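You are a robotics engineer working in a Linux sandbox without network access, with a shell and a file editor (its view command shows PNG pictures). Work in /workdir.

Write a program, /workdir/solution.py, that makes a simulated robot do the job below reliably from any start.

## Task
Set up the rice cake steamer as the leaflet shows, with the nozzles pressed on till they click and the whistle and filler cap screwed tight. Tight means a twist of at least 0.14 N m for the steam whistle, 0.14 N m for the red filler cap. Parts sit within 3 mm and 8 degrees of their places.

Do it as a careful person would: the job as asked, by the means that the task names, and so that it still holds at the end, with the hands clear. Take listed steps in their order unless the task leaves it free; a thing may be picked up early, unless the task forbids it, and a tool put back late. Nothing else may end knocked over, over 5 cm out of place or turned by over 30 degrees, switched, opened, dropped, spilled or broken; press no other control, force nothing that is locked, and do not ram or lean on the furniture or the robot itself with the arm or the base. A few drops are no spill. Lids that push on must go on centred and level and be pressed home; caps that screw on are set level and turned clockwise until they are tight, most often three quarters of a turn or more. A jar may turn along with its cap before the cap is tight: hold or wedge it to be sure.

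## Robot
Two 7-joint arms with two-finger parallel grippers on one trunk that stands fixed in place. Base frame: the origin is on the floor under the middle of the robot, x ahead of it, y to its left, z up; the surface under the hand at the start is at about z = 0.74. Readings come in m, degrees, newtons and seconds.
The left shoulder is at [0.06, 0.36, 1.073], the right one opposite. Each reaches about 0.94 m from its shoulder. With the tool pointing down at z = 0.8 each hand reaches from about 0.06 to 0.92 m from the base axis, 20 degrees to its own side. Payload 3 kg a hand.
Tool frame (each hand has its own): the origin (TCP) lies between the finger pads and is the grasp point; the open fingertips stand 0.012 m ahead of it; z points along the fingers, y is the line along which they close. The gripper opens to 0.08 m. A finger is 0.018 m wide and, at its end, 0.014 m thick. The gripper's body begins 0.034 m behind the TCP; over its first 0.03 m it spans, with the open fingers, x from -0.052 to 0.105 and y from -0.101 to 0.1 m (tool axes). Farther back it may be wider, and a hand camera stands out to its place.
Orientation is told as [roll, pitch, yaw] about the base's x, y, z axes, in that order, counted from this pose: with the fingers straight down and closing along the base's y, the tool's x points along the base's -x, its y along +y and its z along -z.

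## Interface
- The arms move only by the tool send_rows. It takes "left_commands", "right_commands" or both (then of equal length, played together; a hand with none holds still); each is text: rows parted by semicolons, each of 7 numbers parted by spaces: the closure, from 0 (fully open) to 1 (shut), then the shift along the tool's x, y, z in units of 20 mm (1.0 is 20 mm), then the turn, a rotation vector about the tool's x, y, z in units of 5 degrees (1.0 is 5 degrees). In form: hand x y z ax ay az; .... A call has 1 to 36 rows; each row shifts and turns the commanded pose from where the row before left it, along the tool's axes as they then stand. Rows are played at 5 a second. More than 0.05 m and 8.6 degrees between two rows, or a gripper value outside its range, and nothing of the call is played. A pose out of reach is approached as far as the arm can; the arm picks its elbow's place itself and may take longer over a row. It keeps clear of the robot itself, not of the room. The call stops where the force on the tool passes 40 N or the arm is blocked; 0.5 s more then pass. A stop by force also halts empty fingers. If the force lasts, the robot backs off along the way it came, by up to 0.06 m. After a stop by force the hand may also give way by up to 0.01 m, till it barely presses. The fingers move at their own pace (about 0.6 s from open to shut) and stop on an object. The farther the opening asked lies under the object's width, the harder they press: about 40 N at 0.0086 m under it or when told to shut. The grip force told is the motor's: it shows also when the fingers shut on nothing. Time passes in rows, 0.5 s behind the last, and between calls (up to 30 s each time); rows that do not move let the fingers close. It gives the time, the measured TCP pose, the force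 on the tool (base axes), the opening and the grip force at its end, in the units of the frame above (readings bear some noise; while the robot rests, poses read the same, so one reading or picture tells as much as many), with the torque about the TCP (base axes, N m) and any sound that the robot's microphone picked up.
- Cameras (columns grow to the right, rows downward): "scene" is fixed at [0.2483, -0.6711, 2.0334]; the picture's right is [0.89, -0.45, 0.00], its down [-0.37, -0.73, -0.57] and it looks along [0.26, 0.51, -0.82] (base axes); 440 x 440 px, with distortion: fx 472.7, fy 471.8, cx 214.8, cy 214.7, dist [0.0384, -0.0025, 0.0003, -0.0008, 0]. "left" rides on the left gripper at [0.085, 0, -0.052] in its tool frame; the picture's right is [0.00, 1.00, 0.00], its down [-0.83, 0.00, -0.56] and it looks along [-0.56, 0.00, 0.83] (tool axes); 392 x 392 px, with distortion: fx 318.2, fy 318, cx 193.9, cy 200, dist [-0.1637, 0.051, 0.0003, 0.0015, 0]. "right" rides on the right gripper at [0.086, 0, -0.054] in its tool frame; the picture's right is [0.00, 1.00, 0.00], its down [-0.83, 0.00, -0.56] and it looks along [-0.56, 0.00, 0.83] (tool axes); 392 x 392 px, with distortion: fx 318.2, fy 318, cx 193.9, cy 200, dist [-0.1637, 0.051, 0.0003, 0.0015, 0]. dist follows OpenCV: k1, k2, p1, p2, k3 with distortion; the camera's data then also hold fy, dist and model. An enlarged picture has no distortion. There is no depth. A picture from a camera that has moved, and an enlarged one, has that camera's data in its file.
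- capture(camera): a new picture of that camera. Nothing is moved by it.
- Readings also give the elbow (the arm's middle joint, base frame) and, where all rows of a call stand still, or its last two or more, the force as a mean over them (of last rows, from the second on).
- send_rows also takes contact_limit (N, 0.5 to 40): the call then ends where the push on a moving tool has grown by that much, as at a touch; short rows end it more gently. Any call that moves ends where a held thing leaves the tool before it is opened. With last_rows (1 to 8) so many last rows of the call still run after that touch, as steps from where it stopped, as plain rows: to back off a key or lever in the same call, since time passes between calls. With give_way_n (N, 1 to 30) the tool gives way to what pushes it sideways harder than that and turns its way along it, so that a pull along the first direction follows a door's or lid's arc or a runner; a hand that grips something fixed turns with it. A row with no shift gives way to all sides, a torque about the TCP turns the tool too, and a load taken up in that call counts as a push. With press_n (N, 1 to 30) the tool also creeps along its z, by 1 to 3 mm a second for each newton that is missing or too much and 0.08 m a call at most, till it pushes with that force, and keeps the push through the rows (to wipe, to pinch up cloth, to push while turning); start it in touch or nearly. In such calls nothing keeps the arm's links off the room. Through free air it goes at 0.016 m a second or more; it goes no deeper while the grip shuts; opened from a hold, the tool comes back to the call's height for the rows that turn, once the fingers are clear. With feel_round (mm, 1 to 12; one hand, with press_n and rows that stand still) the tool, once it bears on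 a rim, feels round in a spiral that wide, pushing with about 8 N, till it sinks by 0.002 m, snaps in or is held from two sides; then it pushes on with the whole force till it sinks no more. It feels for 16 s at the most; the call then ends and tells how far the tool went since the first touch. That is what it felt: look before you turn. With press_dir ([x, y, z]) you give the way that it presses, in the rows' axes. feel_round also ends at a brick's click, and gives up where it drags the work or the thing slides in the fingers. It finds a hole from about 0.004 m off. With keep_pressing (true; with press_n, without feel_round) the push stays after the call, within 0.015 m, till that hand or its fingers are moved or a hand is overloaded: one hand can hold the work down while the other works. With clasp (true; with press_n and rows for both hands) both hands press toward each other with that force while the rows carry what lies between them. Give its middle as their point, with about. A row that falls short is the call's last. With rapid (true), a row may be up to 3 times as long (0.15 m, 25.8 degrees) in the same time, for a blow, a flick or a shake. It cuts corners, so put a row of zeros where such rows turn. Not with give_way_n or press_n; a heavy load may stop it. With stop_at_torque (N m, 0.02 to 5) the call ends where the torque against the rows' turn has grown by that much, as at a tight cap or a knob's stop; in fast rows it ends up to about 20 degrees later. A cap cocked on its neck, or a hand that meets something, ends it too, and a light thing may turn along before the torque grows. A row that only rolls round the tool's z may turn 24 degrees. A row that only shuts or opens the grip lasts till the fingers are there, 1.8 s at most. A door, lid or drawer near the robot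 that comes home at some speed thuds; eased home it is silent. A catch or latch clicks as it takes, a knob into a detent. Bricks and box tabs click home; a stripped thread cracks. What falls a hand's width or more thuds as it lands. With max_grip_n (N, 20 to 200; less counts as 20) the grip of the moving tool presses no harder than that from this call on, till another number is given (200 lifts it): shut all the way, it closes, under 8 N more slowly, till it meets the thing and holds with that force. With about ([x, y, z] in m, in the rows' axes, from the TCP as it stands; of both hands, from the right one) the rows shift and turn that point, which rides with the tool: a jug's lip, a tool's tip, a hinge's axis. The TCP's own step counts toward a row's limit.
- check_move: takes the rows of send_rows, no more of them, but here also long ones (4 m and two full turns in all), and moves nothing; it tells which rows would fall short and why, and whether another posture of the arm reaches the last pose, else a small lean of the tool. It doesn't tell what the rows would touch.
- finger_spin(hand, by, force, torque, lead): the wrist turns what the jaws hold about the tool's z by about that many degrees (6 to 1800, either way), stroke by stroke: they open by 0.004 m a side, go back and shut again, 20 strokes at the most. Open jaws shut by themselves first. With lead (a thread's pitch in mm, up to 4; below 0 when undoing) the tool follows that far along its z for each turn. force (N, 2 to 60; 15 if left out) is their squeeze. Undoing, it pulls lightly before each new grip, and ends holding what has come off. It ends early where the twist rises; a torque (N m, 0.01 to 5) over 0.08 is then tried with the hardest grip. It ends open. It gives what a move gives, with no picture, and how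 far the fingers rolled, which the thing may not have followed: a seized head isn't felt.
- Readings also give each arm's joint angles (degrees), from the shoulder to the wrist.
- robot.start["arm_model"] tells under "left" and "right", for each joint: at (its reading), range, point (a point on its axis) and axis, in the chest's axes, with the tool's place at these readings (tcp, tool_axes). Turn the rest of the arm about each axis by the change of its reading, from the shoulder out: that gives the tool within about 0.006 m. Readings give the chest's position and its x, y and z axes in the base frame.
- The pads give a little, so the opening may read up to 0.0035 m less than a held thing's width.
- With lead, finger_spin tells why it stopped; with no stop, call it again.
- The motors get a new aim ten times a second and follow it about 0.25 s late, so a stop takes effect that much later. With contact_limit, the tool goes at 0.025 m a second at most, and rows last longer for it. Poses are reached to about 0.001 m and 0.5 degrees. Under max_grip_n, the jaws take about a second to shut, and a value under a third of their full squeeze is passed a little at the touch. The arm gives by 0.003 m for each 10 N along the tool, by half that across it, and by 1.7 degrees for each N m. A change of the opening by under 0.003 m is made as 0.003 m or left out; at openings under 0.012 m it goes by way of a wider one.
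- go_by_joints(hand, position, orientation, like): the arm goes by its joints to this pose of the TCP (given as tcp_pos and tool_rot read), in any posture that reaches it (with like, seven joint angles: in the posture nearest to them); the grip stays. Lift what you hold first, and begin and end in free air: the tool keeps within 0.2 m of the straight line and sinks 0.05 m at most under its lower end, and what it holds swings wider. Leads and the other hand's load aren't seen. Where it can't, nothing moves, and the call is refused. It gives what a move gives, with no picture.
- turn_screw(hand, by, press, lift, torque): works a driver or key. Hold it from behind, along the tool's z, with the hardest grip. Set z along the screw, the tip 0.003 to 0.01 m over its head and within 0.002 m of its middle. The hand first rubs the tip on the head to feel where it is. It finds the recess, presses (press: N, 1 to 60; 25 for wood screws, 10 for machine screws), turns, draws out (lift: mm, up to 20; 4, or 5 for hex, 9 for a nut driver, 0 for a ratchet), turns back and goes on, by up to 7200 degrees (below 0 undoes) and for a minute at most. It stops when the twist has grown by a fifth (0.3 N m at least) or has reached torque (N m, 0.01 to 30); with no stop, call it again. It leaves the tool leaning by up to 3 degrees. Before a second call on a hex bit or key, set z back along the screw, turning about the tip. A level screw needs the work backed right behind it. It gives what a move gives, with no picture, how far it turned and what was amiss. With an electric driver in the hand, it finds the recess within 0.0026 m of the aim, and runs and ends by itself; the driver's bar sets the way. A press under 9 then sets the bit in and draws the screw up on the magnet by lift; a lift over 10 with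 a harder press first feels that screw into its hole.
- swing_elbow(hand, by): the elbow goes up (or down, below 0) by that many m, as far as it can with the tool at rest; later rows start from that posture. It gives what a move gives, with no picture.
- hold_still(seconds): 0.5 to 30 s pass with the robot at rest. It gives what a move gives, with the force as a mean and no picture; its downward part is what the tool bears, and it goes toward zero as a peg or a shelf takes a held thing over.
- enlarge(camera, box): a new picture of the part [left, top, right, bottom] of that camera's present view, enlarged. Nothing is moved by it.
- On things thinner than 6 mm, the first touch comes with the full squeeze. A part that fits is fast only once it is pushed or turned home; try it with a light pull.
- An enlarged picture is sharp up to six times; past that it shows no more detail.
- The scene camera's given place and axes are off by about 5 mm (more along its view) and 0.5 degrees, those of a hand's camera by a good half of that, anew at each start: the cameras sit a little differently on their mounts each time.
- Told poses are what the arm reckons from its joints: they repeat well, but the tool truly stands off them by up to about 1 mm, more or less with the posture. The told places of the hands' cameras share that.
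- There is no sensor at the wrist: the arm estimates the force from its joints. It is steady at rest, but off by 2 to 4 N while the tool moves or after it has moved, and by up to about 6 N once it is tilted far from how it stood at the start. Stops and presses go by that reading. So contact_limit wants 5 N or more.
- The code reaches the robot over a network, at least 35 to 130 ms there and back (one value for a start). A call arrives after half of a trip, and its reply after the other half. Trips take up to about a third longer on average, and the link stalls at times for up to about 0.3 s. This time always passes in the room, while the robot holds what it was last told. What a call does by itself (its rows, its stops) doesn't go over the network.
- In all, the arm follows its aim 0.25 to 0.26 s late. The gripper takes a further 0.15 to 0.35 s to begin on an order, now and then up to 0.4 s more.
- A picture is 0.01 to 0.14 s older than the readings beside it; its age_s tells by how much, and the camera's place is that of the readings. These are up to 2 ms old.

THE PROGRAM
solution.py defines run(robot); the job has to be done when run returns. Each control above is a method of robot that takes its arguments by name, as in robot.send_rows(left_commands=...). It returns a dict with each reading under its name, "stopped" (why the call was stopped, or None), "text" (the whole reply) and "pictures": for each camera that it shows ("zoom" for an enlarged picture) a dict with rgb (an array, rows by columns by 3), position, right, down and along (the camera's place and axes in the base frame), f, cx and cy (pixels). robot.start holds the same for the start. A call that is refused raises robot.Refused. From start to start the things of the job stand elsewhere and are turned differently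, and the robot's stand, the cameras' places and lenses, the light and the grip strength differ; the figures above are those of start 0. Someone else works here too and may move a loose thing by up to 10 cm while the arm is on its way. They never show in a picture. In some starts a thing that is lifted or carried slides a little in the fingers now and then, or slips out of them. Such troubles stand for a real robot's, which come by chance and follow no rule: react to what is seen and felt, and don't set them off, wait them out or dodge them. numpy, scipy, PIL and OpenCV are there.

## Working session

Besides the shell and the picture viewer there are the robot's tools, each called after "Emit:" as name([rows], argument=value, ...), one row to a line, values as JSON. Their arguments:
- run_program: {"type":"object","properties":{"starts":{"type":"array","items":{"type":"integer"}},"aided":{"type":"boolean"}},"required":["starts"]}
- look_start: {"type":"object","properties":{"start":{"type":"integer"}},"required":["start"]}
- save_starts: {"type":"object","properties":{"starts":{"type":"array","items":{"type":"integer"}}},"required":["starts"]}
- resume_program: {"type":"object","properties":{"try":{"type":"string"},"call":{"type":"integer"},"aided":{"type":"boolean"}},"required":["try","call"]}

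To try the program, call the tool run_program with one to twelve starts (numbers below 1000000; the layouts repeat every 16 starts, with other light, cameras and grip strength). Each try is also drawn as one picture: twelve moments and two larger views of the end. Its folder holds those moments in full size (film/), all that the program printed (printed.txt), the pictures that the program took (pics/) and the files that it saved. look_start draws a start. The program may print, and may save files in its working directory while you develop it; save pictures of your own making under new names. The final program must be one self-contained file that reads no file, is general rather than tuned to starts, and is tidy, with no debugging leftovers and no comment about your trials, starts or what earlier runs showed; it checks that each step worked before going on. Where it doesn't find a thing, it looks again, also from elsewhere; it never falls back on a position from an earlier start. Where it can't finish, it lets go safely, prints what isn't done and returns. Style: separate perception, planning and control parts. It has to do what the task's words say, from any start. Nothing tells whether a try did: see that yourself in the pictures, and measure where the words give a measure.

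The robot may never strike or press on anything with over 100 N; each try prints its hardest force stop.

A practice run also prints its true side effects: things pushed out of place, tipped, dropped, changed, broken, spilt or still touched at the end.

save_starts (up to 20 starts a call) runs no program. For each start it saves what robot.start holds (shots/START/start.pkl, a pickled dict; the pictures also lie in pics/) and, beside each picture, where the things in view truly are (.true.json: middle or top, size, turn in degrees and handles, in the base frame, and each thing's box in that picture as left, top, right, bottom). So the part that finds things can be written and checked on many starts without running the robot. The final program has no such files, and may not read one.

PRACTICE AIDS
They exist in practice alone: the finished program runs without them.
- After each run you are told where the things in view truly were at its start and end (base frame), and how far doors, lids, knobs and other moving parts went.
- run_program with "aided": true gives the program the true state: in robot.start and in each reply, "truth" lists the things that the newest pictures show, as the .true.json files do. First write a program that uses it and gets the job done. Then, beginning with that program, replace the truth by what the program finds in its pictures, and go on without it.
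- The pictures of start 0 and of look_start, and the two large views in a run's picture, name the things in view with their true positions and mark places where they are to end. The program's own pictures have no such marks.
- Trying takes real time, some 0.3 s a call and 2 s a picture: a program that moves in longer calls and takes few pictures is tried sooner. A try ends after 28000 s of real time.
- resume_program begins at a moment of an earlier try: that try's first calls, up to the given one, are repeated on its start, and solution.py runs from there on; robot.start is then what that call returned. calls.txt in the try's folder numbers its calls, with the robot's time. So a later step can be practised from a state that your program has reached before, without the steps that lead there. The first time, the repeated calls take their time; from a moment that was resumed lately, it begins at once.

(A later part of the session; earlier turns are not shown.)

View /workdir/runs/030_start72/film.png

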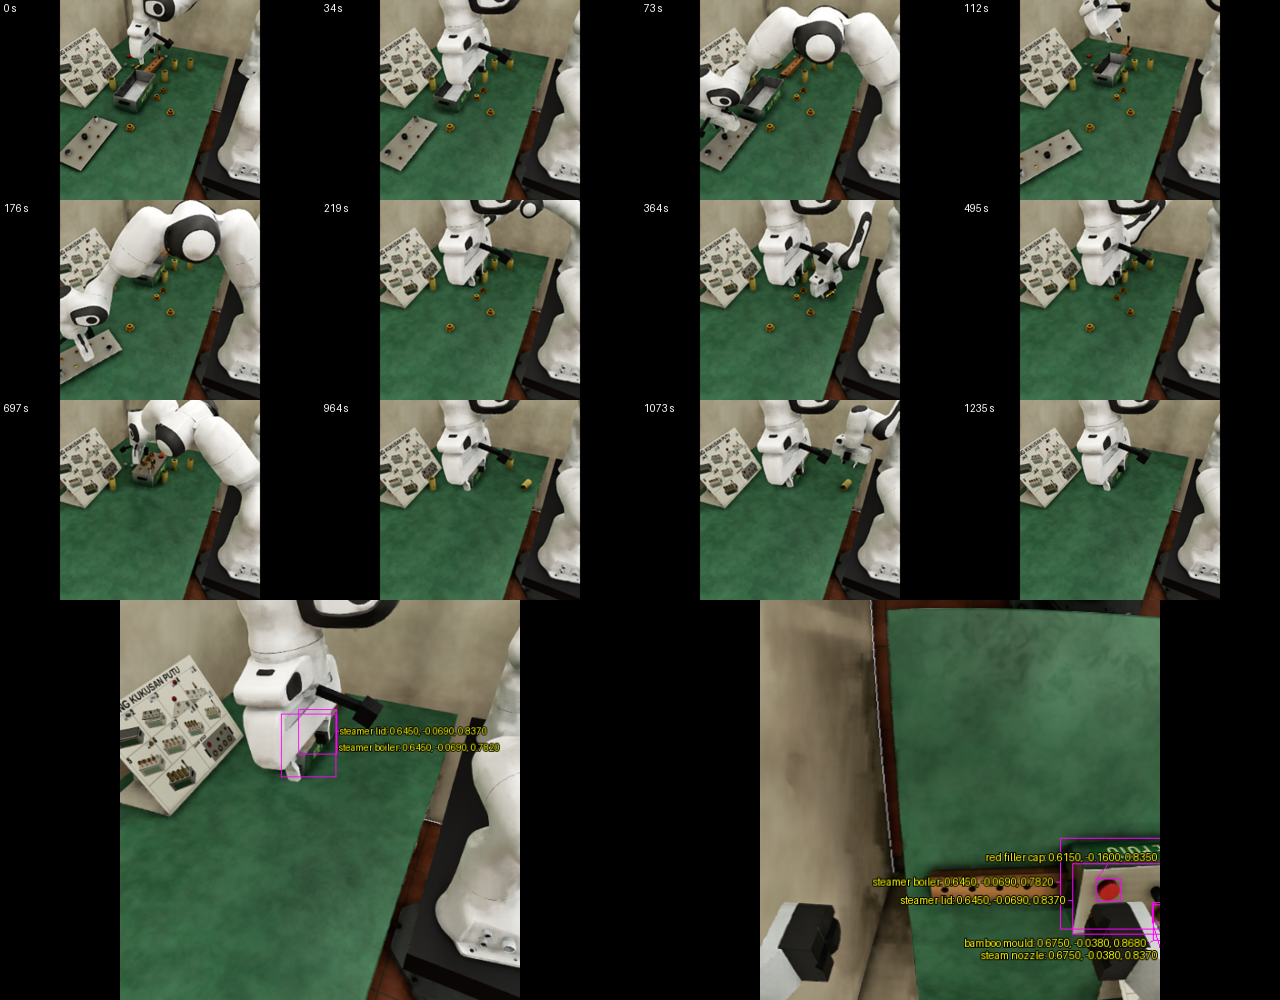

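```bash
cd /workdir && grep -nE "force on the tool pass|40 N|STOP:row [0-9]+: the f" runs/030_start74/log.txt | cut -c1-260; awk '/STATE.*pusher 0/{f=1} f' runs/030_start74/log.txt | grep -vE "w79\.|w80\." | cut -c1-200 | head -50; grep -E "PLAN|TROUBLE|SURVEY|GONE" runs/030_start94/log.txt | cut -c1-200 | head -20
```

```text
329:  #381 t632 send l n10 press_n=30 [691.8 91.7 844.6] [0.0, -0.1, -29.8] F [-0.7, 1.1, 1.6] w26.5/44 STOP:row 4: the force on the tool passed its limit at 40 N (the readings are from after the stop); the commanded pose is now the measured one heard: snap st
330:  #382 t633 send l n2 [691.8 91.7 844.6] [0.0, -0.1, -29.8] F [-0.8, 1.1, 1.5] w26.5/44  stops so far: 1, the hardest at 40 N
331:  #383 t635 send l n2 [691.7 91.7 844.6] [0.0, -0.1, -29.8] F [-0.2, 0.6, 0.5] w36.4/0  stops so far: 1, the hardest at 40 N
332:  #384 t636 send l n5 [691.9 92.0 904.2] [0.0, -0.1, -29.8] F [-0.3, -0.6, -1.1] w36.4/0  stops so far: 1, the hardest at 40 N
334:  #385 t642 send l n15 [359.4 499.6 1169.4] [-0.1, 9.7, 0.1] F [1.3, -1.1, -0.5] w36.4/0  stops so far: 1, the hardest at 40 N
335:  #386 t644 go_b l n1 [359.5 499.9 1169.2] [-0.1, 9.8, -0.2] F [-0.2, 0.2, 0.4] w36.4/0  stops so far: 1, the hardest at 40 N from [ 26 -46 -35 134 -24  95   2] to [-22 -35   0 136  -3  88 -22] [359.7 499.8 1169.7]
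336:  #387 t649 send r n20 [612.2 -513.1 918.7] [0.1, -0.1, 135.0] F [1.1, 0.0, 0.9] w35.9/0  stops so far: 1, the hardest at 40 N
337:  #388 t650 go_b r n1 [612.1 -513.3 918.9] [0.1, 0.0, 134.9] F [0.2, 0.7, 1.6] w35.9/0  stops so far: 1, the hardest at 40 N from [   1   16  -17  121    7   42 -155] to [ -16   15    0  121    0   42 -150] [612.3 -512.9 918.5]
339:  #393 t654 send r n11 [613.2 -515.8 818.8] [0.3, -0.1, 60.1] F [-0.7, -0.7, 0.1] w35.9/0  stops so far: 1, the hardest at 40 N
340:  #394 t655 send r n2 [613.2 -515.8 818.9] [0.3, -0.1, 60.2] F [-0.7, -0.6, 0.0] w35.9/0  stops so far: 1, the hardest at 40 N
342:  #396 t656 send r n2 [612.9 -514.6 798.9] [0.3, 0.0, 60.2] F [0.6, -0.6, 0.8] w35.9/0  stops so far: 1, the hardest at 40 N
343:  #397 t659 send r n10 contact_limit=8 [613.2 -514.7 758.8] [0.0, 0.3, 59.6] F [0.7, -0.6, 0.7] w35.9/0  stops so far: 1, the hardest at 40 N
346:  #399 t660 send r n2 contact_limit=8 [613.1 -514.6 759.0] [0.0, 0.3, 59.7] F [0.7, -0.5, 0.8] w35.9/0  stops so far: 1, the hardest at 40 N
347:  #400 t662 send r n2 [612.1 -515.0 758.1] [-0.3, -0.1, 59.7] F [0.5, -0.4, 1.3] w24.2/43  stops so far: 1, the hardest at 40 N
348:  #401 t663 send r n5 [612.6 -514.6 788.0] [-0.3, -0.1, 59.7] F [0.7, -0.1, -1.7] w24.2/43  stops so far: 1, the hardest at 40 N
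350:  #403 t669 send r n19 [688.9 -88.3 899.7] [-0.2, -0.6, 59.9] F [1.2, -0.1, -0.3] w24.2/43  stops so far: 1, the hardest at 40 N
353:  #405 t670 send r n3 [690.3 -89.0 889.3] [-0.4, -0.3, 59.5] F [0.6, -0.7, 0.9] w24.2/43  stops so far: 1, the hardest at 40 N
354:  #406 t672 send r n4 contact_limit=8 [691.1 -88.7 877.0] [-0.4, -0.3, 59.5] F [0.6, -0.8, -0.1] w24.2/43  stops so far: 1, the hardest at 40 N
355:  #407 t673 send r n3 contact_limit=8 [690.6 -87.7 868.3] [-0.4, -0.3, 59.5] F [0.2, -0.2, 0.4] w24.2/43  stops so far: 1, the hardest at 40 N
356:  #408 t675 send r n7 contact_limit=6 [691.2 -87.9 858.5] [-0.4, -0.3, 59.5] F [0.9, 0.2, 1.1] w24.2/43 STOP:row 6: touch stops so far: 1, the hardest at 40 N
358:  #409 t676 send r n2 [690.2 -88.4 858.6] [-0.4, -0.3, 59.5] F [1.2, 0.4, 0.5] w34.3/0  stops so far: 1, the hardest at 40 N
359:  #410 t678 send r n5 [691.1 -88.2 918.5] [-0.4, -0.3, 59.5] F [-0.4, 0.3, 1.0] w34.3/0  stops so far: 1, the hardest at 40 N
362:  #412 t682 send r n9 [476.1 -14.8 918.5] [0.0, -0.2, 120.2] F [-0.2, -0.1, 1.0] w34.3/0  stops so far: 1, the hardest at 40 N
363:  #413 t683 go_b r n1 [476.5 -15.1 918.3] [0.1, -0.2, 120.1] F [-0.2, 0.2, 0.8] w34.3/0  stops so far: 1, the hardest at 40 N from [ 28  11  11 128  -3  40 -78] to [ 37  11   1 128   0  40 -80] [476.5 -14.5 918.5]
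365:  #418 t686 send r n4 [477.8 -15.7 818.5] [0.1, -0.2, 120.1] F [0.3, -0.6, 1.3] w34.3/0  stops so far: 1, the hardest at 40 N
366:  #419 t686 send r n2 [477.7 -15.7 818.6] [0.1, -0.2, 120.1] F [0.3, -0.6, 1.4] w34.3/0  stops so far: 1, the hardest at 40 N
368:  #421 t688 send r n2 [477.8 -15.1 798.1] [0.1, -0.2, 120.1] F [-1.0, -1.6, 0.1] w34.3/0  stops so far: 1, the hardest at 40 N
369:  #422 t690 send r n9 contact_limit=8 [477.6 -14.7 758.1] [0.1, 0.3, 119.6] F [0.2, -1.2, 1.7] w34.3/0  stops so far: 1, the hardest at 40 N
372:  #424 t691 send r n2 contact_limit=8 [477.6 -14.7 758.2] [0.1, 0.3, 119.6] F [0.2, -1.3, 1.7] w34.3/0  stops so far: 1, the hardest at 40 N
373:  #425 t693 send r n2 [477.6 -14.7 758.2] [0.1, 0.3, 119.6] F [0.3, -1.2, 1.7] w24.2/43  stops so far: 1, the hardest at 40 N
374:  #426 t694 send r n5 [477.4 -15.6 788.6] [0.2, 0.3, 119.6] F [0.4, -1.0, -0.2] w24.2/43  stops so far: 1, the hardest at 40 N
376:  #428 t698 send r n14 [690.5 -28.4 899.6] [0.0, 0.3, 179.5] F [0.0, 0.2, 0.1] w24.2/42  stops so far: 1, the hardest at 40 N
379:  #430 t700 send r n3 [689.1 -27.8 889.2] [0.0, 0.3, 179.4] F [0.9, -0.8, -0.5] w24.2/43  stops so far: 1, the hardest at 40 N
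380:  #431 t702 send r n4 contact_limit=8 [689.1 -27.6 876.3] [0.0, 0.3, 179.4] F [0.9, -0.5, 0.4] w24.2/43  stops so far: 1, the hardest at 40 N
381:  #432 t703 send r n3 contact_limit=8 [689.0 -27.6 868.1] [0.0, 0.3, 179.4] F [0.3, 0.1, 1.3] w24.2/43  stops so far: 1, the hardest at 40 N
382:  #433 t704 send r n7 contact_limit=6 [689.7 -27.9 858.6] [0.0, 0.3, 179.4] F [1.0, -0.5, 1.5] w24.2/43 STOP:row 6: touch stops so far: 1, the hardest at 40 N
384:  #434 t706 send r n2 [689.0 -27.8 858.4] [0.0, 0.3, 179.4] F [-0.2, 0.1, -0.4] w34.1/0  stops so far: 1, the hardest at 40 N
385:  #435 t708 send r n5 [689.2 -27.6 918.5] [0.0, 0.3, 179.4] F [-0.7, 0.4, 0.0] w34.1/0  stops so far: 1, the hardest at 40 N
388:  #437 t715 send r n28 [799.9 -408.6 918.8] [-0.2, 0.3, -30.0] F [-1.1, -0.1, 0.0] w34.1/0  stops so far: 1, the hardest at 40 N
389:  #438 t717 go_b r n1 [800.3 -408.9 919.3] [0.0, 0.0, -29.9] F [0.6, -0.1, 0.2] w34.1/0  stops so far: 1, the hardest at 40 N from [ 16  48 -29  74  23  63  14] to [-3 44  0 75  0 60 25] [800.1 -408.8 918.6]
391:  #443 t724 send r n27 [799.9 -408.7 817.4] [0.1, 0.1, 164.9] F [0.9, -1.5, 0.8] w34.1/0  stops so far: 1, the hardest at 40 N
392:  #444 t725 send r n2 [799.9 -408.6 817.6] [0.1, 0.1, 164.8] F [1.0, -1.5, 0.8] w34.1/0  stops so far: 1, the hardest at 40 N
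394:  #446 t726 send r n2 [800.3 -409.0 798.5] [0.1, 0.0, 164.8] F [1.6, -1.0, 0.4] w34.1/0  stops so far: 1, the hardest at 40 N
395:  #447 t728 send r n9 contact_limit=8 [800.8 -409.1 758.4] [0.1, 0.1, 164.8] F [-1.1, -0.4, 0.6] w34.1/0  stops so far: 1, the hardest at 40 N
398:  #449 t730 send r n2 contact_limit=8 [800.7 -409.1 758.5] [0.1, 0.1, 164.8] F [-1.1, -0.6, 0.5] w34.1/0  stops so far: 1, the hardest at 40 N
399:  #450 t731 send r n2 [800.5 -409.3 757.7] [-0.3, -0.2, 164.8] F [-1.1, -0.8, 1.2] w24.2/43  stops so far: 1, the hardest at 40 N
400:  #451 t733 send r n5 [799.9 -409.4 788.1] [-0.3, -0.2, 164.8] F [0.6, 0.4, 0.8] w24.2/43  stops so far: 1, the hardest at 40 N
402:  #453 t738 send r n22 [690.1 32.3 899.9] [-0.2, -0.2, 75.0] F [0.5, -1.8, -0.3] w24.2/43  stops so far: 1, the hardest at 40 N
405:  #455 t740 send r n3 [689.1 32.9 888.1] [0.2, 0.1, 75.0] F [-0.1, -1.6, 0.7] w24.2/43  stops so far: 1, the hardest at 40 N
406:  #456 t742 send r n4 contact_limit=8 [689.6 32.5 875.4] [0.2, 0.1, 75.0] F [0.6, -1.0, 0.1] w24.2/43  stops so far: 1, the hardest at 40 N
407:  #457 t743 send r n3 contact_limit=8 [689.2 33.4 866.8] [0.2, 0.1, 75.0] F [-0.4, -0.9, 0.5] w24.2/43  stops so far: 1, the hardest at 40 N
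408:  #458 t744 send r n7 contact_limit=6 [689.3 33.3 858.8] [0.0, 0.0, 74.9] F [0.7, -1.0, 0.7] w24.2/43 STOP:row 6: touch stops so far: 1, the hardest at 40 N
409:  #459 t748 send r n15 press_n=9 [689.5 33.6 858.6] [-0.4, -0.1, 74.9] F [-0.8, -2.4, 8.6] w24.2/43  stops so far: 1, the hardest at 40 N
410:  #460 t749 send r n2 [689.5 33.7 858.6] [-0.5, -0.1, 74.9] F [-1.4, -2.5, 4.6] w24.2/43  stops so far: 1, the hardest at 40 N
412:  #461 t751 send r n2 [689.5 33.6 858.6] [-0.4, -0.1, 74.9] F [-0.2, -1.0, 0.4] w34.1/0  stops so far: 1, the hardest at 40 N
413:  #462 t752 send r n5 [688.8 33.5 916.2] [0.0, 0.1, 74.9] F [-0.3, -0.7, -0.4] w34.1/0  stops so far: 1, the hardest at 40 N
416:  #464 t756 send r n7 [616.1 -208.3 917.8] [-0.1, -0.1, 105.2] F [0.2, -1.3, 0.6] w34.1/0  stops so far: 1, the hardest at 40 N
417:  #465 t757 go_b r n1 [616.3 -208.3 918.0] [-0.1, -0.3, 105.2] F [0.4, -0.5, 0.2] w34.1/0  stops so far: 1, the hardest at 40 N from [-11  18  27 121 -12  43 -81] to [ 13  16   1 121   0  42 -89] [616.0 -207.9 918.1]
419:  #470 t760 send r n4 [615.4 -206.4 818.1] [-0.1, -0.2, 105.2] F [0.3, 0.4, 0.2] w34.1/0  stops so far: 1, the hardest at 40 N
420:  #471 t761 send r n2 [615.4 -206.5 818.2] [-0.1, -0.2, 105.2] F [0.5, 0.4, 0.3] w34.1/0  stops so far: 1, the hardest at 40 N
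422:  #473 t762 send r n2 [615.4 -206.3 798.9] [-0.1, -0.2, 105.2] F [0.0, -0.2, 0.0] w34.1/0  stops so far: 1, the hardest at 40 N
423:  #474 t764 send r n10 contact_limit=8 [615.8 -205.6 758.0] [0.0, 0.1, 104.7] F [-0.2, -1.4, 0.9] w34.1/0  stops so far: 1, the hardest at 40 N
426:  #476 t766 send r n2 contact_limit=8 [615.8 -205.6 758.1] [0.0, 0.1, 104.7] F [-0.1, -1.4, 0.8] w34.1/0  stops so far: 1, the hardest at 40 N
427:  #477 t767 send r n2 [615.8 -205.6 758.0] [0.0, 0.1, 104.7] F [-0.2, -1.5, 0.9] w24.2/43  stops so far: 1, the hardest at 40 N
428:  #478 t769 send r n5 [615.3 -205.9 788.1] [0.0, 0.1, 104.7] F [0.0, -1.6, 0.1] w24.2/43  stops so far: 1, the hardest at 40 N
430:  #480 t774 send r n17 [691.2 91.6 898.2] [0.1, 0.2, -165.4] F [-0.5, -1.6, 0.0] w24.2/43  stops so far: 1, the hardest at 40 N
433:  #482 t775 send r n3 [689.0 93.2 888.3] [0.1, -0.3, -165.5] F [-0.3, -1.2, -0.1] w24.2/43  stops so far: 1, the hardest at 40 N
434:  #483 t777 send r n4 contact_limit=8 [688.9 93.4 875.7] [0.1, -0.3, -165.5] F [-1.1, 0.0, 1.5] w24.2/43  stops so far: 1, the hardest at 40 N
435:  #484 t778 send r n3 contact_limit=8 [688.5 93.3 867.8] [0.1, -0.3, -166.0] F [-1.3, -0.7, 0.5] w24.2/43  stops so far: 1, the hardest at 40 N
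436:  #485 t780 send r n7 contact_limit=6 [689.0 93.2 858.4] [0.1, -0.3, -166.0] F [-0.4, 0.0, 1.6] w24.2/43 STOP:row 6: touch stops so far: 1, the hardest at 40 N
438:  #486 t781 send r n2 [689.0 93.1 858.3] [0.1, -0.3, -166.0] F [-0.7, 0.1, 1.0] w34.3/0  stops so far: 1, the hardest at 40 N
439:  #487 t783 send r n5 [687.6 93.3 918.2] [0.0, -0.1, -166.0] F [-0.3, -0.5, -0.6] w34.3/0  stops so far: 1, the hardest at 40 N
442:  #489 t788 send r n7 [490.4 88.5 964.1] [-0.1, 0.2, 156.3] F [-0.5, 0.1, 0.9] w34.3/0  stops so far: 1, the hardest at 40 N
443:  #490 t789 go_b r n1 [490.3 89.3 964.5] [-0.1, 0.1, 156.5] F [-0.1, -1.1, -0.7] w34.3/0  stops so far: 1, the hardest at 40 N from [  26   20   20  109   -9   51 -104] to [  45   19    1  109    0   51 -109] [490.6 88.9 964.3]
445:  #495 t795 send r n21 [491.2 88.8 863.8] [0.2, 0.1, 6.9] F [-0.6, -0.8, -1.5] w34.3/0  stops so far: 1, the hardest at 40 N
446:  #496 t797 send r n2 [491.3 88.6 863.7] [0.2, 0.1, 6.4] F [-0.9, -1.0, -1.1] w47.3/0  stops so far: 1, the hardest at 40 N
448:  #498 t798 send r n2 [491.1 89.1 844.6] [-0.3, 0.0, 6.4] F [0.2, -0.7, 0.0] w47.3/0  stops so far: 1, the hardest at 40 N
449:  #499 t800 send r n10 contact_limit=8 [491.0 89.2 804.9] [-0.3, 0.0, 6.4] F [-0.1, 0.0, 1.3] w47.3/0  stops so far: 1, the hardest at 40 N
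452:  #501 t802 send r n2 contact_limit=8 [491.0 89.1 804.8] [-0.3, 0.0, 6.4] F [-0.3, 0.1, 1.3] w47.3/0  stops so far: 1, the hardest at 40 N
453:  #502 t804 send r n2 [491.1 89.3 805.0] [0.2, 0.1, 6.8] F [-0.6, -0.6, 1.0] w37.7/43  stops so far: 1, the hardest at 40 N
454:  #503 t805 send r n5 [491.0 88.9 834.4] [0.2, 0.1, 6.8] F [0.6, -1.2, -0.2] w37.7/43  stops so far: 1, the hardest at 40 N
456:  #505 t811 send r n23 [690.2 -88.7 956.8] [0.1, 0.4, 164.5] F [-1.0, -0.8, -0.9] w37.7/43  stops so far: 1, the hardest at 40 N
459:  #507 t813 send r n3 [688.5 -89.3 945.6] [0.1, 0.4, 164.4] F [-0.3, -1.3, -0.1] w37.7/43  stops so far: 1, the hardest at 40 N
460:  #508 t815 send r n4 contact_limit=8 [688.0 -88.9 932.8] [-0.1, 0.2, 164.8] F [-1.0, 0.3, -0.1] w37.7/43  stops so far: 1, the hardest at 40 N
461:  #509 t816 send r n3 contact_limit=8 [688.0 -89.0 924.6] [-0.1, 0.1, 164.8] F [-0.1, 0.3, 0.2] w37.7/43  stops so far: 1, the hardest at 40 N
462:  #510 t819 send r n13 contact_limit=6 [689.4 -88.4 896.9] [-0.1, 0.1, 164.8] F [-0.8, 0.0, 1.1] w37.7/43 STOP:row 12: touch stops so far: 1, the hardest at 40 N
464:  #511 t820 send r n2 [688.2 -89.0 896.9] [-0.1, 0.2, 164.8] F [-1.1, 0.0, 1.3] w47.6/0  stops so far: 1, the hardest at 40 N
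465:  #512 t822 send r n5 [688.2 -88.3 957.0] [-0.1, 0.1, 164.8] F [-1.2, -0.2, 1.1] w47.6/0  stops so far: 1, the hardest at 40 N
468:  #514 t830 send r n24 [358.7 -399.4 1170.5] [0.0, 10.3, 0.0] F [0.1, -1.0, 1.1] w47.6/0  stops so far: 1, the hardest at 40 N
469:  #515 t831 go_b r n1 [359.0 -399.2 1170.2] [0.0, 10.3, 0.1] F [0.0, -0.6, 0.2] w47.6/0  stops so far: 1, the hardest at 40 N from [  0 -40  -5 139  -4  91  -2] to [ -6 -40   0 139  -1  91  -6] [359.1 -399.6 1170.3]
470:  #516 t836 send l n21 [452.3 -103.1 964.6] [0.1, -0.1, -142.6] F [0.7, 0.1, -0.6] w36.4/0  stops so far: 1, the hardest at 40 N
471:  #517 t837 go_b l n1 [452.3 -102.9 964.4] [0.1, -0.3, -142.5] F [1.0, 0.5, -1.5] w36.4/0  stops so far: 1, the hardest at 40 N from [ 26  18  25 112  -9  51 -86] to [ 51  16  -2 112   1  50 -93] [452.8 -103.0 964.6]
473:  #522 t842 send l n15 [456.1 -103.0 864.3] [0.0, -0.1, -37.7] F [0.7, 0.3, 0.3] w36.4/0  stops so far: 1, the hardest at 40 N
474:  #523 t843 send l n2 [456.1 -102.9 864.4] [0.0, -0.1, -37.7] F [0.7, 0.3, 0.3] w47.3/0  stops so far: 1, the hardest at 40 N
476:  #525 t844 send l n2 [455.8 -102.8 845.1] [0.0, -0.1, -37.7] F [1.1, -0.5, 0.5] w47.3/0  stops so far: 1, the hardest at 40 N
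477:  #526 t847 send l n10 contact_limit=8 [456.1 -102.9 804.7] [0.0, -0.1, -37.7] F [-0.1, -0.6, 1.2] w47.3/0  stops so far: 1, the hardest at 40 N
480:  #528 t848 send l n2 contact_limit=8 [456.0 -103.0 804.7] [0.0, -0.1, -37.7] F [-0.1, -0.6, 1.2] w47.3/0  stops so far: 1, the hardest at 40 N
481:  #529 t850 send l n2 [456.0 -103.0 804.7] [0.0, -0.1, -37.7] F [-0.1, -0.7, 1.2] w38.0/43  stops so far: 1, the hardest at 40 N
482:  #530 t852 send l n5 [455.8 -103.2 834.0] [0.0, -0.1, -37.7] F [-0.3, 0.5, -3.2] w38.0/43  stops so far: 1, the hardest at 40 N
484:  #532 t856 send l n13 [690.6 -28.1 955.5] [0.2, 0.1, -60.2] F [0.6, -0.2, -1.3] w38.0/43  stops so far: 1, the hardest at 40 N
487:  #534 t858 send l n3 [689.5 -27.7 945.1] [0.1, -0.4, -60.7] F [0.3, -0.5, 0.7] w38.0/42  stops so far: 1, the hardest at 40 N
488:  #535 t859 send l n4 contact_limit=8 [689.5 -28.0 932.1] [0.1, -0.3, -60.7] F [-0.3, -0.7, 0.3] w38.0/43  stops so far: 1, the hardest at 40 N
489:  #536 t860 send l n3 contact_limit=8 [689.6 -28.1 924.4] [0.1, -0.3, -60.2] F [-0.5, 0.5, 0.4] w38.0/43  stops so far: 1, the hardest at 40 N
490:  #537 t864 send l n13 contact_limit=6 [689.6 -28.3 897.0] [0.1, -0.3, -60.2] F [0.3, 1.1, 1.2] w38.0/43 STOP:row 12: touch stops so far: 1, the hardest at 40 N
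< truncated lines 105-144 >
...-0.1, 0.0, -44.0] F [0.2, -1.2, -1.6] w26.8/0  stops so far: 1, the hardest at 40 N
556:  #602 t951 send r n2 [707.7 -402.1 887.3] [-0.1, 0.0, -44.0] F [0.0, -0.8, 0.3] w26.8/0  stops so far: 1, the hardest at 40 N
557:  #603 t953 send r n9 contact_limit=8 [707.7 -402.1 847.6] [-0.1, 0.0, -44.0] F [0.4, -1.8, 0.6] w26.8/0  stops so far: 1, the hardest at 40 N
560:  #605 t954 send r n2 contact_limit=8 [707.7 -402.1 847.8] [-0.1, 0.0, -44.0] F [0.4, -1.7, 0.5] w26.8/0  stops so far: 1, the hardest at 40 N
561:  #606 t956 send r n2 [707.7 -402.1 847.7] [-0.1, 0.0, -44.0] F [0.4, -1.8, 0.5] w17.4/43  stops so far: 1, the hardest at 40 N
562:  #607 t957 send r n5 [707.9 -402.3 877.3] [-0.1, 0.0, -44.0] F [0.2, -0.1, -0.1] w17.4/43  stops so far: 1, the hardest at 40 N
564:  #609 t964 send r n26 [620.7 106.7 998.0] [-0.2, -4.4, 44.7] F [0.1, -1.2, 0.8] w17.4/42  stops so far: 1, the hardest at 40 N
566:  #611 t970 send r n21 [622.6 109.3 996.6] [-0.3, 0.5, -165.2] F [-0.4, -0.4, 1.5] w17.4/43  stops so far: 1, the hardest at 40 N
569:  #613 t971 send r n3 [620.1 110.1 986.5] [-0.3, 1.5, -164.2] F [-1.2, -0.8, 1.4] w17.4/43  stops so far: 1, the hardest at 40 N
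570:  #614 t973 send r n4 contact_limit=8 [619.5 109.7 973.4] [-0.3, 1.5, -164.2] F [0.8, -0.8, 1.4] w17.4/43  stops so far: 1, the hardest at 40 N
571:  #615 t974 send r n3 contact_limit=8 [619.5 109.6 965.6] [0.2, 1.5, -164.2] F [0.2, 0.4, 1.2] w17.4/43  stops so far: 1, the hardest at 40 N
572:  #616 t978 send r n15 contact_limit=6 [619.2 110.2 931.9] [0.2, 1.5, -164.2] F [0.4, -0.7, 0.8] w17.4/43 STOP:row 15: touch stops so far: 1, the hardest at 40 N
574:  #617 t979 send r n2 [619.2 110.2 931.9] [0.2, 1.5, -164.2] F [0.4, -0.6, 0.8] w27.6/0  stops so far: 1, the hardest at 40 N
575:  #618 t981 send r n5 [619.3 110.1 991.7] [0.2, 1.5, -164.2] F [-0.5, 0.0, 0.9] w27.6/0  stops so far: 1, the hardest at 40 N
578:  #620 t982 send r n4 [619.7 109.8 1052.1] [0.2, 1.5, -164.2] F [-0.4, 0.0, -0.2] w27.6/0  stops so far: 1, the hardest at 40 N
580:  #621 t988 send r n28 [360.4 -400.0 1169.9] [-0.1, 9.9, 0.0] F [0.2, 0.5, 0.8] w27.6/0  stops so far: 1, the hardest at 40 N
581:  #622 t990 go_b r n1 [360.3 -399.9 1169.7] [-0.1, 9.9, -0.1] F [-0.2, -1.6, 1.3] w27.6/0  stops so far: 1, the hardest at 40 N from [-38 -44  23 138  12  92 -23] to [ -7 -40   0 139  -1  90  -6] [360.1 -400.0 1170.0]
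582:  #623 t991 send l n2 [359.7 499.5 1169.7] [0.3, 10.0, 0.2] F [1.1, 0.2, 1.2] w47.1/0  stops so far: 1, the hardest at 40 N
583:  #624 t992 go_b l n1 [359.7 499.5 1169.7] [0.3, 10.0, 0.2] F [1.1, 0.3, 1.1] w47.1/0  stops so far: 1, the hardest at 40 N from [-22 -35   0 136  -4  88 -21] to [-22 -35   0 136  -4  88 -21] [359.9 499.9 1169.9]
584:  #625 t994 send l n8 [480.0 240.4 1169.8] [-0.1, 29.8, 0.0] F [0.9, 1.2, -1.8] w80.1/0  stops so far: 1, the hardest at 40 N
585:  #630 t997 send l n6 [669.8 220.4 1168.8] [0.0, 15.1, 0.1] F [-0.1, 1.0, -0.6] w80.1/0  stops so far: 1, the hardest at 40 N
586:  #635 t1000 send l n9 [680.4 540.5 1169.9] [0.0, 15.1, 0.1] F [-0.4, 0.4, -0.1] w80.1/0  stops so far: 1, the hardest at 40 N
587:  #640 t1002 send l n6 [479.4 550.2 1170.2] [0.2, 30.1, 0.0] F [3.0, -0.2, -0.4] w80.1/0  stops so far: 1, the hardest at 40 N
588:  #645 t1004 send l n4 [359.9 500.9 1169.7] [0.2, 10.0, -0.2] F [0.1, -0.1, -0.3] w80.1/0  stops so far: 1, the hardest at 40 N
589:  #646 t1006 go_b l n1 [359.8 500.5 1170.0] [0.2, 10.1, -0.2] F [0.3, 0.3, -0.9] w80.1/0  stops so far: 1, the hardest at 40 N from [-31 -35   7 136   0  88 -26] to [-23 -35   0 136  -3  88 -22] [360.0 500.4 1169.9]
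590:  #647 t1008 send r n9 [479.6 -79.4 1169.7] [-0.1, 30.0, 0.0] F [0.9, 0.6, 0.7] w79.6/0  stops so far: 1, the hardest at 40 N
591:  #652 t1010 send r n5 [649.8 -100.7 1169.7] [0.0, 15.2, 0.0] F [1.0, 0.4, 0.5] w79.6/0  stops so far: 1, the hardest at 40 N
592:  #657 t1013 send r n8 [679.4 -400.3 1169.7] [0.0, 15.1, 0.0] F [-0.1, -0.9, 0.7] w79.6/0  stops so far: 1, the hardest at 40 N
593:  #662 t1016 send r n6 [479.9 -400.3 1170.1] [0.0, 29.9, 0.1] F [-0.9, 0.1, 0.9] w79.6/0  stops so far: 1, the hardest at 40 N
594:  #667 t1018 send r n4 [360.3 -400.2 1169.1] [0.2, 9.9, 0.2] F [1.3, 0.2, 1.3] w79.6/0  stops so far: 1, the hardest at 40 N
595:  #668 t1019 go_b r n1 [360.0 -400.0 1169.2] [0.2, 10.0, 0.2] F [0.4, 0.0, 0.5] w79.6/0  stops so far: 1, the hardest at 40 N from [-14 -40   5 139   2  90 -10] to [ -7 -40   0 139   0  90  -7] [360.1 -400.1 1169.6]
598:  #669 t1029 send r n26 [620.9 12.4 1086.2] [0.1, 19.8, 164.8] F [-0.7, -1.2, 0.3] w79.6/0  stops so far: 1, the hardest at 40 N
599:  #670 t1030 go_b r n1 [621.0 12.5 1086.5] [0.0, 19.9, 164.6] F [0.2, -1.2, 0.7] w79.6/0  stops so far: 1, the hardest at 40 N from [  26   15   12  100  -23   54 -115] to [  39   15   -3  100  -18   53 -118] [620.9 12.7 1086.2]
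605:  #680 t1038 send r n26 [359.6 -399.6 1170.5] [0.2, 10.1, -0.2] F [1.5, -0.5, 1.1] w79.6/0  stops so far: 1, the hardest at 40 N
606:  #681 t1039 go_b r n1 [359.8 -400.0 1170.0] [0.3, 10.1, -0.1] F [0.1, -0.2, 1.0] w79.6/0  stops so far: 1, the hardest at 40 N from [  5 -40  -9 139  -6  91   0] to [ -6 -40   0 139  -1  91  -6] [359.9 -399.9 1170.2]
608:  #682 t1044 send l n12 [614.8 110.1 1094.0] [0.0, 0.1, 0.8] F [-0.6, 1.1, 0.2] w80.1/0  stops so far: 1, the hardest at 40 N
609:  #683 t1046 go_b l n1 [614.7 109.6 1094.2] [0.2, -0.1, 0.7] F [-0.2, 0.4, -0.9] w80.1/0  stops so far: 1, the hardest at 40 N from [ -3  11  30 102  -6  68  29] to [ 23   9   0 102   0  67  25] [614.8 110.1 1094.4]
611:  #688 t1050 send l n4 [616.0 109.9 994.7] [0.0, 0.2, 0.2] F [0.4, 0.1, 0.6] w80.1/0  stops so far: 1, the hardest at 40 N
612:  #689 t1051 send l n2 [616.0 109.9 994.8] [0.0, 0.2, 0.2] F [0.4, 0.0, 0.6] w26.8/0  stops so far: 1, the hardest at 40 N
614:  #691 t1052 send l n2 [615.1 109.4 973.9] [0.0, 0.2, 0.2] F [-0.1, 0.3, 0.0] w26.8/0  stops so far: 1, the hardest at 40 N
615:  #692 t1055 send l n9 contact_limit=8 [615.0 109.6 934.5] [0.0, 0.2, 0.2] F [1.7, -0.4, 0.6] w26.8/0  stops so far: 1, the hardest at 40 N
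618:  #694 t1056 send l n2 contact_limit=8 [615.8 109.7 934.8] [0.1, -0.1, -0.1] F [1.0, -0.3, 0.3] w26.8/0  stops so far: 1, the hardest at 40 N
619:  #695 t1057 send l n2 [615.8 109.7 934.6] [0.1, -0.1, -0.1] F [1.0, -0.3, 0.3] w17.7/43  stops so far: 1, the hardest at 40 N
620:  #696 t1059 send l n5 [616.2 109.3 964.7] [0.1, -0.1, -0.1] F [-0.6, 0.1, -2.1] w17.7/43  stops so far: 1, the hardest at 40 N
622:  #698 t1062 send l n7 [627.3 107.2 997.8] [0.2, 4.6, -29.5] F [0.1, 0.3, -1.6] w17.7/43  stops so far: 1, the hardest at 40 N
625:  #700 t1064 send l n3 [623.5 108.9 989.0] [-0.2, 4.9, -30.0] F [1.0, 0.6, 1.3] w17.7/43  stops so far: 1, the hardest at 40 N
626:  #701 t1065 send l n4 contact_limit=8 [623.7 108.8 975.9] [-0.2, 4.9, -30.0] F [-0.3, 0.6, 0.6] w17.7/43  stops so far: 1, the hardest at 40 N
627:  #702 t1066 send l n3 contact_limit=8 [623.8 108.5 968.1] [-0.2, 4.9, -30.0] F [0.1, -0.3, 1.0] w17.7/43  stops so far: 1, the hardest at 40 N
628:  #703 t1070 send l n15 contact_limit=6 [623.2 109.0 934.8] [-0.2, 4.8, -29.5] F [0.1, -0.2, 1.5] w17.7/43 STOP:row 14: touch stops so far: 1, the hardest at 40 N
630:  #704 t1071 send l n2 [623.2 109.0 934.7] [-0.2, 4.9, -29.5] F [-0.1, -0.2, 1.4] w27.6/0  stops so far: 1, the hardest at 40 N
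631:  #705 t1072 send l n4 [623.0 109.3 994.4] [-0.2, 4.9, -29.5] F [1.0, -0.6, -1.9] w27.6/0  stops so far: 1, the hardest at 40 N
633:  #707 t1076 send l n13 [360.0 500.8 1168.3] [-0.2, 9.9, -0.1] F [1.3, -1.8, -1.3] w27.6/0  stops so far: 1, the hardest at 40 N
634:  #708 t1077 go_b l n1 [360.3 500.2 1169.3] [-0.1, 9.7, -0.2] F [0.3, -0.1, -1.6] w27.6/0  stops so far: 1, the hardest at 40 N from [ -3 -36 -14 136 -11  89 -13] to [-22 -35   0 136  -3  88 -22] [360.0 500.6 1168.8]
635:  #709 t1083 send r n27 [620.2 12.3 1087.2] [-0.1, 20.1, 165.3] F [-0.9, -0.5, 0.4] w79.6/0  stops so far: 1, the hardest at 40 N
636:  #710 t1085 go_b r n1 [620.1 12.6 1087.3] [-0.2, 20.0, 165.2] F [-0.4, -0.5, -0.1] w79.6/0  stops so far: 1, the hardest at 40 N from [  26   14   11  100  -22   54 -116] to [  38   14   -2  100  -18   53 -118] [620.0 12.4 1087.1]
642:  #720 t1092 send r n27 [358.9 -399.9 1170.2] [0.1, 9.8, -0.1] F [0.6, -0.2, 1.7] w79.6/0  stops so far: 1, the hardest at 40 N
643:  #721 t1094 go_b r n1 [359.1 -399.8 1170.0] [0.1, 9.8, 0.0] F [0.0, 0.0, 1.2] w79.6/0  stops so far: 1, the hardest at 40 N from [  5 -41  -9 139  -5  91   0] to [ -6 -40   0 139  -1  90  -6] [359.4 -399.9 1170.1]
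STATE 592 pusher 0 cpu 110 real 1142
  #593 t944 send r n13 [705.5 -400.2 1008.9] [-0.2, -0.2, -14.1] F [0.6, 0.0, -0.2] w47.8/0  stops so far: 1, the hardest at 40 N
  #594 t946 go_b r n1 [705.7 -399.9 1008.8] [-0.3, -0.2, -14.1] F [1.0, 0.1, -0.4] w47.8/0  stops so far: 1, the hardest at 40 N from [  4  20  -9 100   3  59   8] to [ -1  20  -2 100   0  59  10] [70
PLAN pusher [708.9 -402.1 799.0] t0 mount right lean0 op27 c1.4/2.9
  #599 t948 send r n5 [709.0 -402.0 907.5] [0.0, 0.0, -44.0] F [0.3, -1.1, -1.3] w47.8/0  stops so far: 1, the hardest at 40 N
  #600 t950 send r n2 [709.1 -402.1 907.3] [-0.1, 0.0, -44.0] F [0.2, -1.2, -1.6] w26.8/0  stops so far: 1, the hardest at 40 N
    locate pusher [117] s0.93 n142 [-1.2 0.0 2.8](0.1 0.2 0.1)
  #602 t951 send r n2 [707.7 -402.1 887.3] [-0.1, 0.0, -44.0] F [0.0, -0.8, 0.3] w26.8/0  stops so far: 1, the hardest at 40 N
  #603 t953 send r n9 contact_limit=8 [707.7 -402.1 847.6] [-0.1, 0.0, -44.0] F [0.4, -1.8, 0.6] w26.8/0  stops so far: 1, the hardest at 40 N
    locate pusher [118] s0.84 n162 [-1.0 0.7 0.1](0.1 0.0 7.9)
    locate pusher [117, 118] s0.83 n308 [-0.1 -0.0 -0.1](0.1 0.1 -0.1)
  #605 t954 send r n2 contact_limit=8 [707.7 -402.1 847.8] [-0.1, 0.0, -44.0] F [0.4, -1.7, 0.5] w26.8/0  stops so far: 1, the hardest at 40 N
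  #606 t956 send r n2 [707.7 -402.1 847.7] [-0.1, 0.0, -44.0] F [0.4, -1.8, 0.5] w17.4/43  stops so far: 1, the hardest at 40 N
  #607 t957 send r n5 [707.9 -402.3 877.3] [-0.1, 0.0, -44.0] F [0.2, -0.1, -0.1] w17.4/43  stops so far: 1, the hardest at 40 N
    locate_held pusher [119] s0.84 n161 [2.0 -0.1 -0.7](-0.1 4.0 0.1)
  #609 t964 send r n26 [620.7 106.7 998.0] [-0.2, -4.4, 44.7] F [0.1, -1.2, 0.8] w17.4/42  stops so far: 1, the hardest at 40 N
    locate_held pusher [120] s0.77 n149 [-0.9 0.0 -2.1](0.0 -4.7 0.1)
  #611 t970 send r n21 [622.6 109.3 996.6] [-0.3, 0.5, -165.2] F [-0.4, -0.4, 1.5] w17.4/43  stops so far: 1, the hardest at 40 N
    locate_held pusher [121] s0.80 n157 [-0.5 0.1 0.1](-0.1 -0.8 -0.0)
    locate lid [121] s0.88 n160 [-1.1 0.5 0.5](-0.1 -0.2 0.8)
  #613 t971 send r n3 [620.1 110.1 986.5] [-0.3, 1.5, -164.2] F [-1.2, -0.8, 1.4] w17.4/43  stops so far: 1, the hardest at 40 N
  #614 t973 send r n4 contact_limit=8 [619.5 109.7 973.4] [-0.3, 1.5, -164.2] F [0.8, -0.8, 1.4] w17.4/43  stops so far: 1, the hardest at 40 N
  #615 t974 send r n3 contact_limit=8 [619.5 109.6 965.6] [0.2, 1.5, -164.2] F [0.2, 0.4, 1.2] w17.4/43  stops so far: 1, the hardest at 40 N
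  #616 t978 send r n15 contact_limit=6 [619.2 110.2 931.9] [0.2, 1.5, -164.2] F [0.4, -0.7, 0.8] w17.4/43 STOP:row 15: touch stops so far: 1, the hardest at 40 N
INSERT pusher True [-0.4 -0.3 -0.4](-0.3 -0.0 0.2) lean2
  #617 t979 send r n2 [619.2 110.2 931.9] [0.2, 1.5, -164.2] F [0.4, -0.6, 0.8] w27.6/0  stops so far: 1, the hardest at 40 N
  #618 t981 send r n5 [619.3 110.1 991.7] [0.2, 1.5, -164.2] F [-0.5, 0.0, 0.9] w27.6/0  stops so far: 1, the hardest at 40 N
    seated check_seat False pusher [122] s0.47 n136 [-1.4 0.1 -1.5](-0.6 -1.2 -0.0)
TROUBLE do the pusher does not sit where it should
  #620 t982 send r n4 [619.7 109.8 1052.1] [0.2, 1.5, -164.2] F [-0.4, 0.0, -0.2] w27.6/0  stops so far: 1, the hardest at 40 N
STATE 620 stock cpu 114 real 1200
  #621 t988 send r n28 [360.4 -400.0 1169.9] [-0.1, 9.9, 0.0] F [0.2, 0.5, 0.8] w27.6/0  stops so far: 1, the hardest at 40 N
  #622 t990 go_b r n1 [360.3 -399.9 1169.7] [-0.1, 9.9, -0.1] F [-0.2, -1.6, 1.3] w27.6/0  stops so far: 1, the hardest at 40 N from [-38 -44  23 138  12  92 -23] to [ -7 -40   0 139  -1  90  -6] [360
  #623 t991 send l n2 [359.7 499.5 1169.7] [0.3, 10.0, 0.2] F [1.1, 0.2, 1.2] w47.1/0  stops so far: 1, the hardest at 40 N
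  #624 t992 go_b l n1 [359.7 499.5 1169.7] [0.3, 10.0, 0.2] F [1.1, 0.3, 1.1] w47.1/0  stops so far: 1, the hardest at 40 N from [-22 -35   0 136  -4  88 -21] to [-22 -35   0 136  -4  88 -21] [359.9 4
    locate lid [123, 124, 125, 126, 127, 128, 129, 130] s0.64 n909 [-1.8 2.2 0.4](-0.1 -0.1 0.4)
SURVEY 123 130 missing [] changed []
    seated review True mould [132] s0.99 n306 [-1.1 -0.9 -0.3](-0.2 -0.0 0.0)
    seated review True mould [133] s1.00 n249 [-0.9 -0.2 -0.0](-0.2 0.0 -0.0)
    seated review True mould [134] s1.00 n270 [-1.1 0.2 -0.2](-0.0 0.0 0.0)
    seated review True mould [135] s0.99 n310 [0.3 1.3 -0.8](-0.1 -0.1 -0.0)
    seated review False pusher [136] s0.44 n126 [-1.5 -2.1 0.3](1.3 -2.0 0.0)
STATE 681 pusher 0 cpu 120 real 1255
PLAN pusher [619.8 109.7 886.2] t5 mount left lean0 op27 c1.4/3.2
  #689 t1051 send l n2 [616.0 109.9 994.8] [0.0, 0.2, 0.2] F [0.4, 0.0, 0.6] w26.8/0  stops so far: 1, the hardest at 40 N
    locate pusher [138] s0.87 n121 [-0.5 -0.2 1.7](-0.1 0.0 -0.6)
  #691 t1052 send l n2 [615.1 109.4 973.9] [0.0, 0.2, 0.2] F [-0.1, 0.3, 0.0] w26.8/0  stops so far: 1, the hardest at 40 N
  #692 t1055 send l n9 contact_limit=8 [615.0 109.6 934.5] [0.0, 0.2, 0.2] F [1.7, -0.4, 0.6] w26.8/0  stops so far: 1, the hardest at 40 N
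    locate pusher [139] s0.84 n140 [0.1 0.3 -1.0](0.2 0.1 -2.4)
    locate pusher [138, 139] s0.82 n261 [0.5 0.2 -1.1](-0.0 0.3 -0.6)
SURVEY 1 8 missing [] changed []
PLAN lid [765.6 427.8 760.4] t0 mount left lean0 op32 c1.6/3.0
PLAN pusher [675.4 -238.2 802.4] t0 set down right lean38 op27 c4.6/25.8
PLAN filler cap [935.1 -294.5 747.1] t0 mount right lean35 op43 c5.4/10.6
PLAN lid [601.4 155.9 836.4] t0 slide right lean0 op32 c1.5/3.0
PLAN whistle [794.0 172.2 750.4] t96 set down left lean10 op48 c7.3/26.5
PLAN whistle [774.1 427.6 750.3] t96 mount left lean26 op36 c6.2/13.5
TROUBLE do the lid is not where it was
SURVEY 49 56 missing [] changed []
PLAN whistle [349.4 19.6 770.1] t0 mount right lean0 op24 c1.7/3.2
TROUBLE do the right arm did not get through (stopped in row 5 (right hand): the held thing left the tool; the commanded pose is now the measured one)
SURVEY 67 74 missing [] changed []
SURVEY 67 89 missing [] changed []
PLAN whistle [351.0 17.9 770.1] t0 mount right lean0 op24 c1.8/3.2
PLAN nozzle [634.1 386.4 749.3] t0 mount left lean0 op36 c1.5/3.6
PLAN nozzle [620.1 476.4 749.3] t0 mount left lean0 op36 c1.5/3.7
PLAN nozzle [582.7 572.1 749.3] t0 mount left lean0 op36 c1.5/3.8
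PLAN nozzle [525.6 359.1 749.3] t0 mount left lean0 op36 c1.8/4.3
PLAN strainer [513.9 -64.1 748.5] t0 mount left lean0 op35 c1.4/2.8
PLAN strainer [599.9 -135.3 748.5] t0 mount right lean0 op35 c1.4/3.1
```

```bash
cd /workdir && cat src/25_locate.py
```

```text
def stitched(tiles):
    """One picture out of enlarged tiles of the same view."""
    focal = tiles[0]['f']
    scales = [focal / tile['f'] for tile in tiles]
    centres = [np.array([tile['cx'], tile['cy']]) * scale for tile, scale in zip(tiles, scales)]
    centre = np.max(centres, 0)
    ends = [centre - c + np.multiply(t['rgb'].shape[1::-1], s) for t, s, c in zip(tiles, scales, centres)]
    width, height = np.max(ends, 0).astype(int)
    rgb = np.zeros((height, width, 3), np.uint8)
    for i, (tile, scale, own) in enumerate(zip(tiles, scales, centres)):
        placing = np.c_[scale * np.eye(2), centre - own + (scale - 1) / 2]
        cv2.warpAffine(np.ascontiguousarray(tile['rgb'], np.uint8), placing, (width, height), rgb,
                       borderMode=cv2.BORDER_TRANSPARENT if i else cv2.BORDER_REPLICATE)
    return {'rgb': rgb, 'f': focal, 'cx': centre[0], 'cy': centre[1]}


def camera_mount(pictures, opening):
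    """The hand camera's true pose in the tool's frame, from where it sees the finger pads."""
    pads, views = pad_edges(opening), [View(picture, NOMINAL_MOUNT) for picture in pictures]
    toward = unit(-NOMINAL_MOUNT[:3, 3])
    axes = np.c_[Y, np.cross(toward, Y), toward]
    rough = max((fit_edges(pads, shift(*toward * depth * MM), views, freedom((4, 4, 2), (0.3,) * 3, axes), 11 * MM)
                 for depth in range(-11, 12, 2)), key=lambda fit: fit.support * fit.count)
    fit = fit_edges(pads, rough.pose, views, freedom((4, 4, 4), (1, 1, 1), axes), slack=0.7 * MM)
    return inverse(fit.pose) @ NOMINAL_MOUNT if fit.support > 0.6 else None


def leanings(pose, lean=5):
    """The poses of a part that leans to any side, in a holder or on something."""
    return [pose @ shift(z=12 * MM) @ turn(Z, side) @ turn(Y, lean) @ shift(z=-12 * MM) for side in range(0, 360, 45)]


def gap(thing, others):
    """About how far the thing is from the nearest of the (shape, pose) bodies."""
    points = transform(thing.pose, thing.kind.shape.surface(6 * MM))
    return min((shape.distance(transform(inverse(pose), points)).min() for shape, pose in others), default=np.inf)


def locate(thing, views, others, search=8 * MM):
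    """Where a resting thing is. It is taken to have moved, or even to lean, only if that fits clearly better."""
    def fitted(guesses, search, tilt=0.3):
        ways = freedom((5, 5, max(tilt - 2, 1)), (tilt, tilt, 4))
        return likeliest(fit_edges(thing.kind.shape, guess, views, ways, search, others) for guess in guesses)

    best, middle, lying = fitted([thing.pose], 0), shift(*thing.middle), 10 < tilt_of(thing.pose) < 170
    if best.support < 0.93:
        swings = (0, -7, 7, -14, 14) if lying else (0,)
        moved = fitted([middle @ turn(Z, swing) @ inverse(middle) @ thing.pose for swing in swings], search)
        best = moved if moved.support > best.support + 0.04 else best
    if best.support < 0.8 and thing.kind.leans and not lying:
        leaning = fitted([thing.pose, *leanings(thing.pose)], search, 3)
        best = leaning if leaning.support > best.support + 0.12 else best
    if best.support < 0.62 and thing.kind in PARTS and gap(Thing(thing.kind, best.pose), others) < 5 * MM:
        propped = fitted(leanings(best.pose, 12) + leanings(best.pose, 26), search, 5)
        best = propped if propped.support > max(best.support + 0.15, 0.65) else best
    return best


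def is_seated(thing, view, others):
    """Whether a part that should be on its seat shows there, neither too high nor askew."""
    kind, ways = thing.kind, freedom((2, 2, 1), (1.5, 1.5, 0))
    guesses = [thing.pose] + leanings(thing.pose) * (kind is WHISTLE)
    fit = likeliest(fit_edges(kind.shape, guess, [view], ways, search, others)
                    for guess in guesses for search in (0, 3 * MM))
    aside = np.cross((fit.pose - thing.pose)[:3, 3], unit(thing.middle - view.eye))
    shows = fit.support > 0.6 and (not kind.shape.dots or dottedness(kind.shape, fit.pose, view)[0] > 0.4)
    leans = kind is PUSHER and length(transform(fit.pose - thing.pose, 2 * kind.shape.middle)[:2]) > 4 * MM
    return shows and length(aside) < 4 * MM and tilt_of(fit.pose) < 8 and not leans


def locate_lid(level, view, others):
    """Where the lid is on the boiler: down in it, about as in this pose, or riding on its rim."""
    rough = likeliest(fit_edges(LID.shape, level @ ride, [view], freedom((5, 5, 1), (0.3, 0.3, 4)), search, others)
                      for ride in (np.eye(4), *LID_RIDES) for search in (0, 8 * MM))
    return fit_edges(LID.shape, rough.pose, [view], freedom((3, 3, 3), (3, 3, 1)), 0, others, 3 * MM)


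def locate_held(thing, view, tool, others):
    """Where a held thing is. It is taken to have slid, or even swung, between the pads only if that fits better."""
    def fitted(guess, shifts=(3, 3, 1), turns=(0.5, 0.5, 0.5), search=8 * MM, slack=1.5 * MM):
        ways = freedom(shifts, turns, tool[:3, [0, 2, 1]])
        return fit_edges(thing.kind.shape, guess, [view], ways, search, others, slack)

    def worth(fit):
        return fit.support * min(fit.count / max(steady.count, 1), 1)

    steady = fitted(thing.pose, (0.5, 0.2, 0.5), search=0, slack=MM)
    slid = max((fitted(shift(z=-sunk * MM) @ thing.pose) for sunk in (0, 7, 14)), key=worth)
    swings = [turn(Y, angle) for angle in (0, -4, 4, -10, 10, -18, 18)] + [turn(X, -7), turn(X, 7)]
    swung = max((fitted(tool @ swing @ inverse(tool) @ thing.pose, turns=(1, 3, 5)) for swing in swings), key=worth)
    return (steady, slid, swung)[np.argmax([worth(steady), worth(slid) - 0.06, worth(swung) - 0.09])]


def is_reversed(thing, view):
    """Whether the view shows that a part with two like ends lies the other way round than was thought."""
    for pose in (thing.pose, thing.flipped) if thing.kind.bore else ():
        eye = transform(inverse(pose), view.eye)
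        radius, height = np.multiply(thing.kind.bore, MM)
        if 0.55 < -unit(eye)[2] <= (0.93 if height else 1):     # a sunken edge shows only from aside
            far_side = pose @ turn(Z, heading(-eye) - 70)
            arcs = np.array([circle(0, 0, height, radius + out * MM, 154)[:60] for out in np.arange(0.9, -4.1, -0.15)])
            colours = sample(view.lab, view.project(transform(far_side, arcs))).reshape(len(arcs), 10, 6, 3).mean(2)
            steps = length(colours[4:] - colours[:-4]).mean(1)
            return (steps[:9].max() > 1.6 * np.median(steps[12:]) + 1.2) != (pose is thing.pose)
    return False
```

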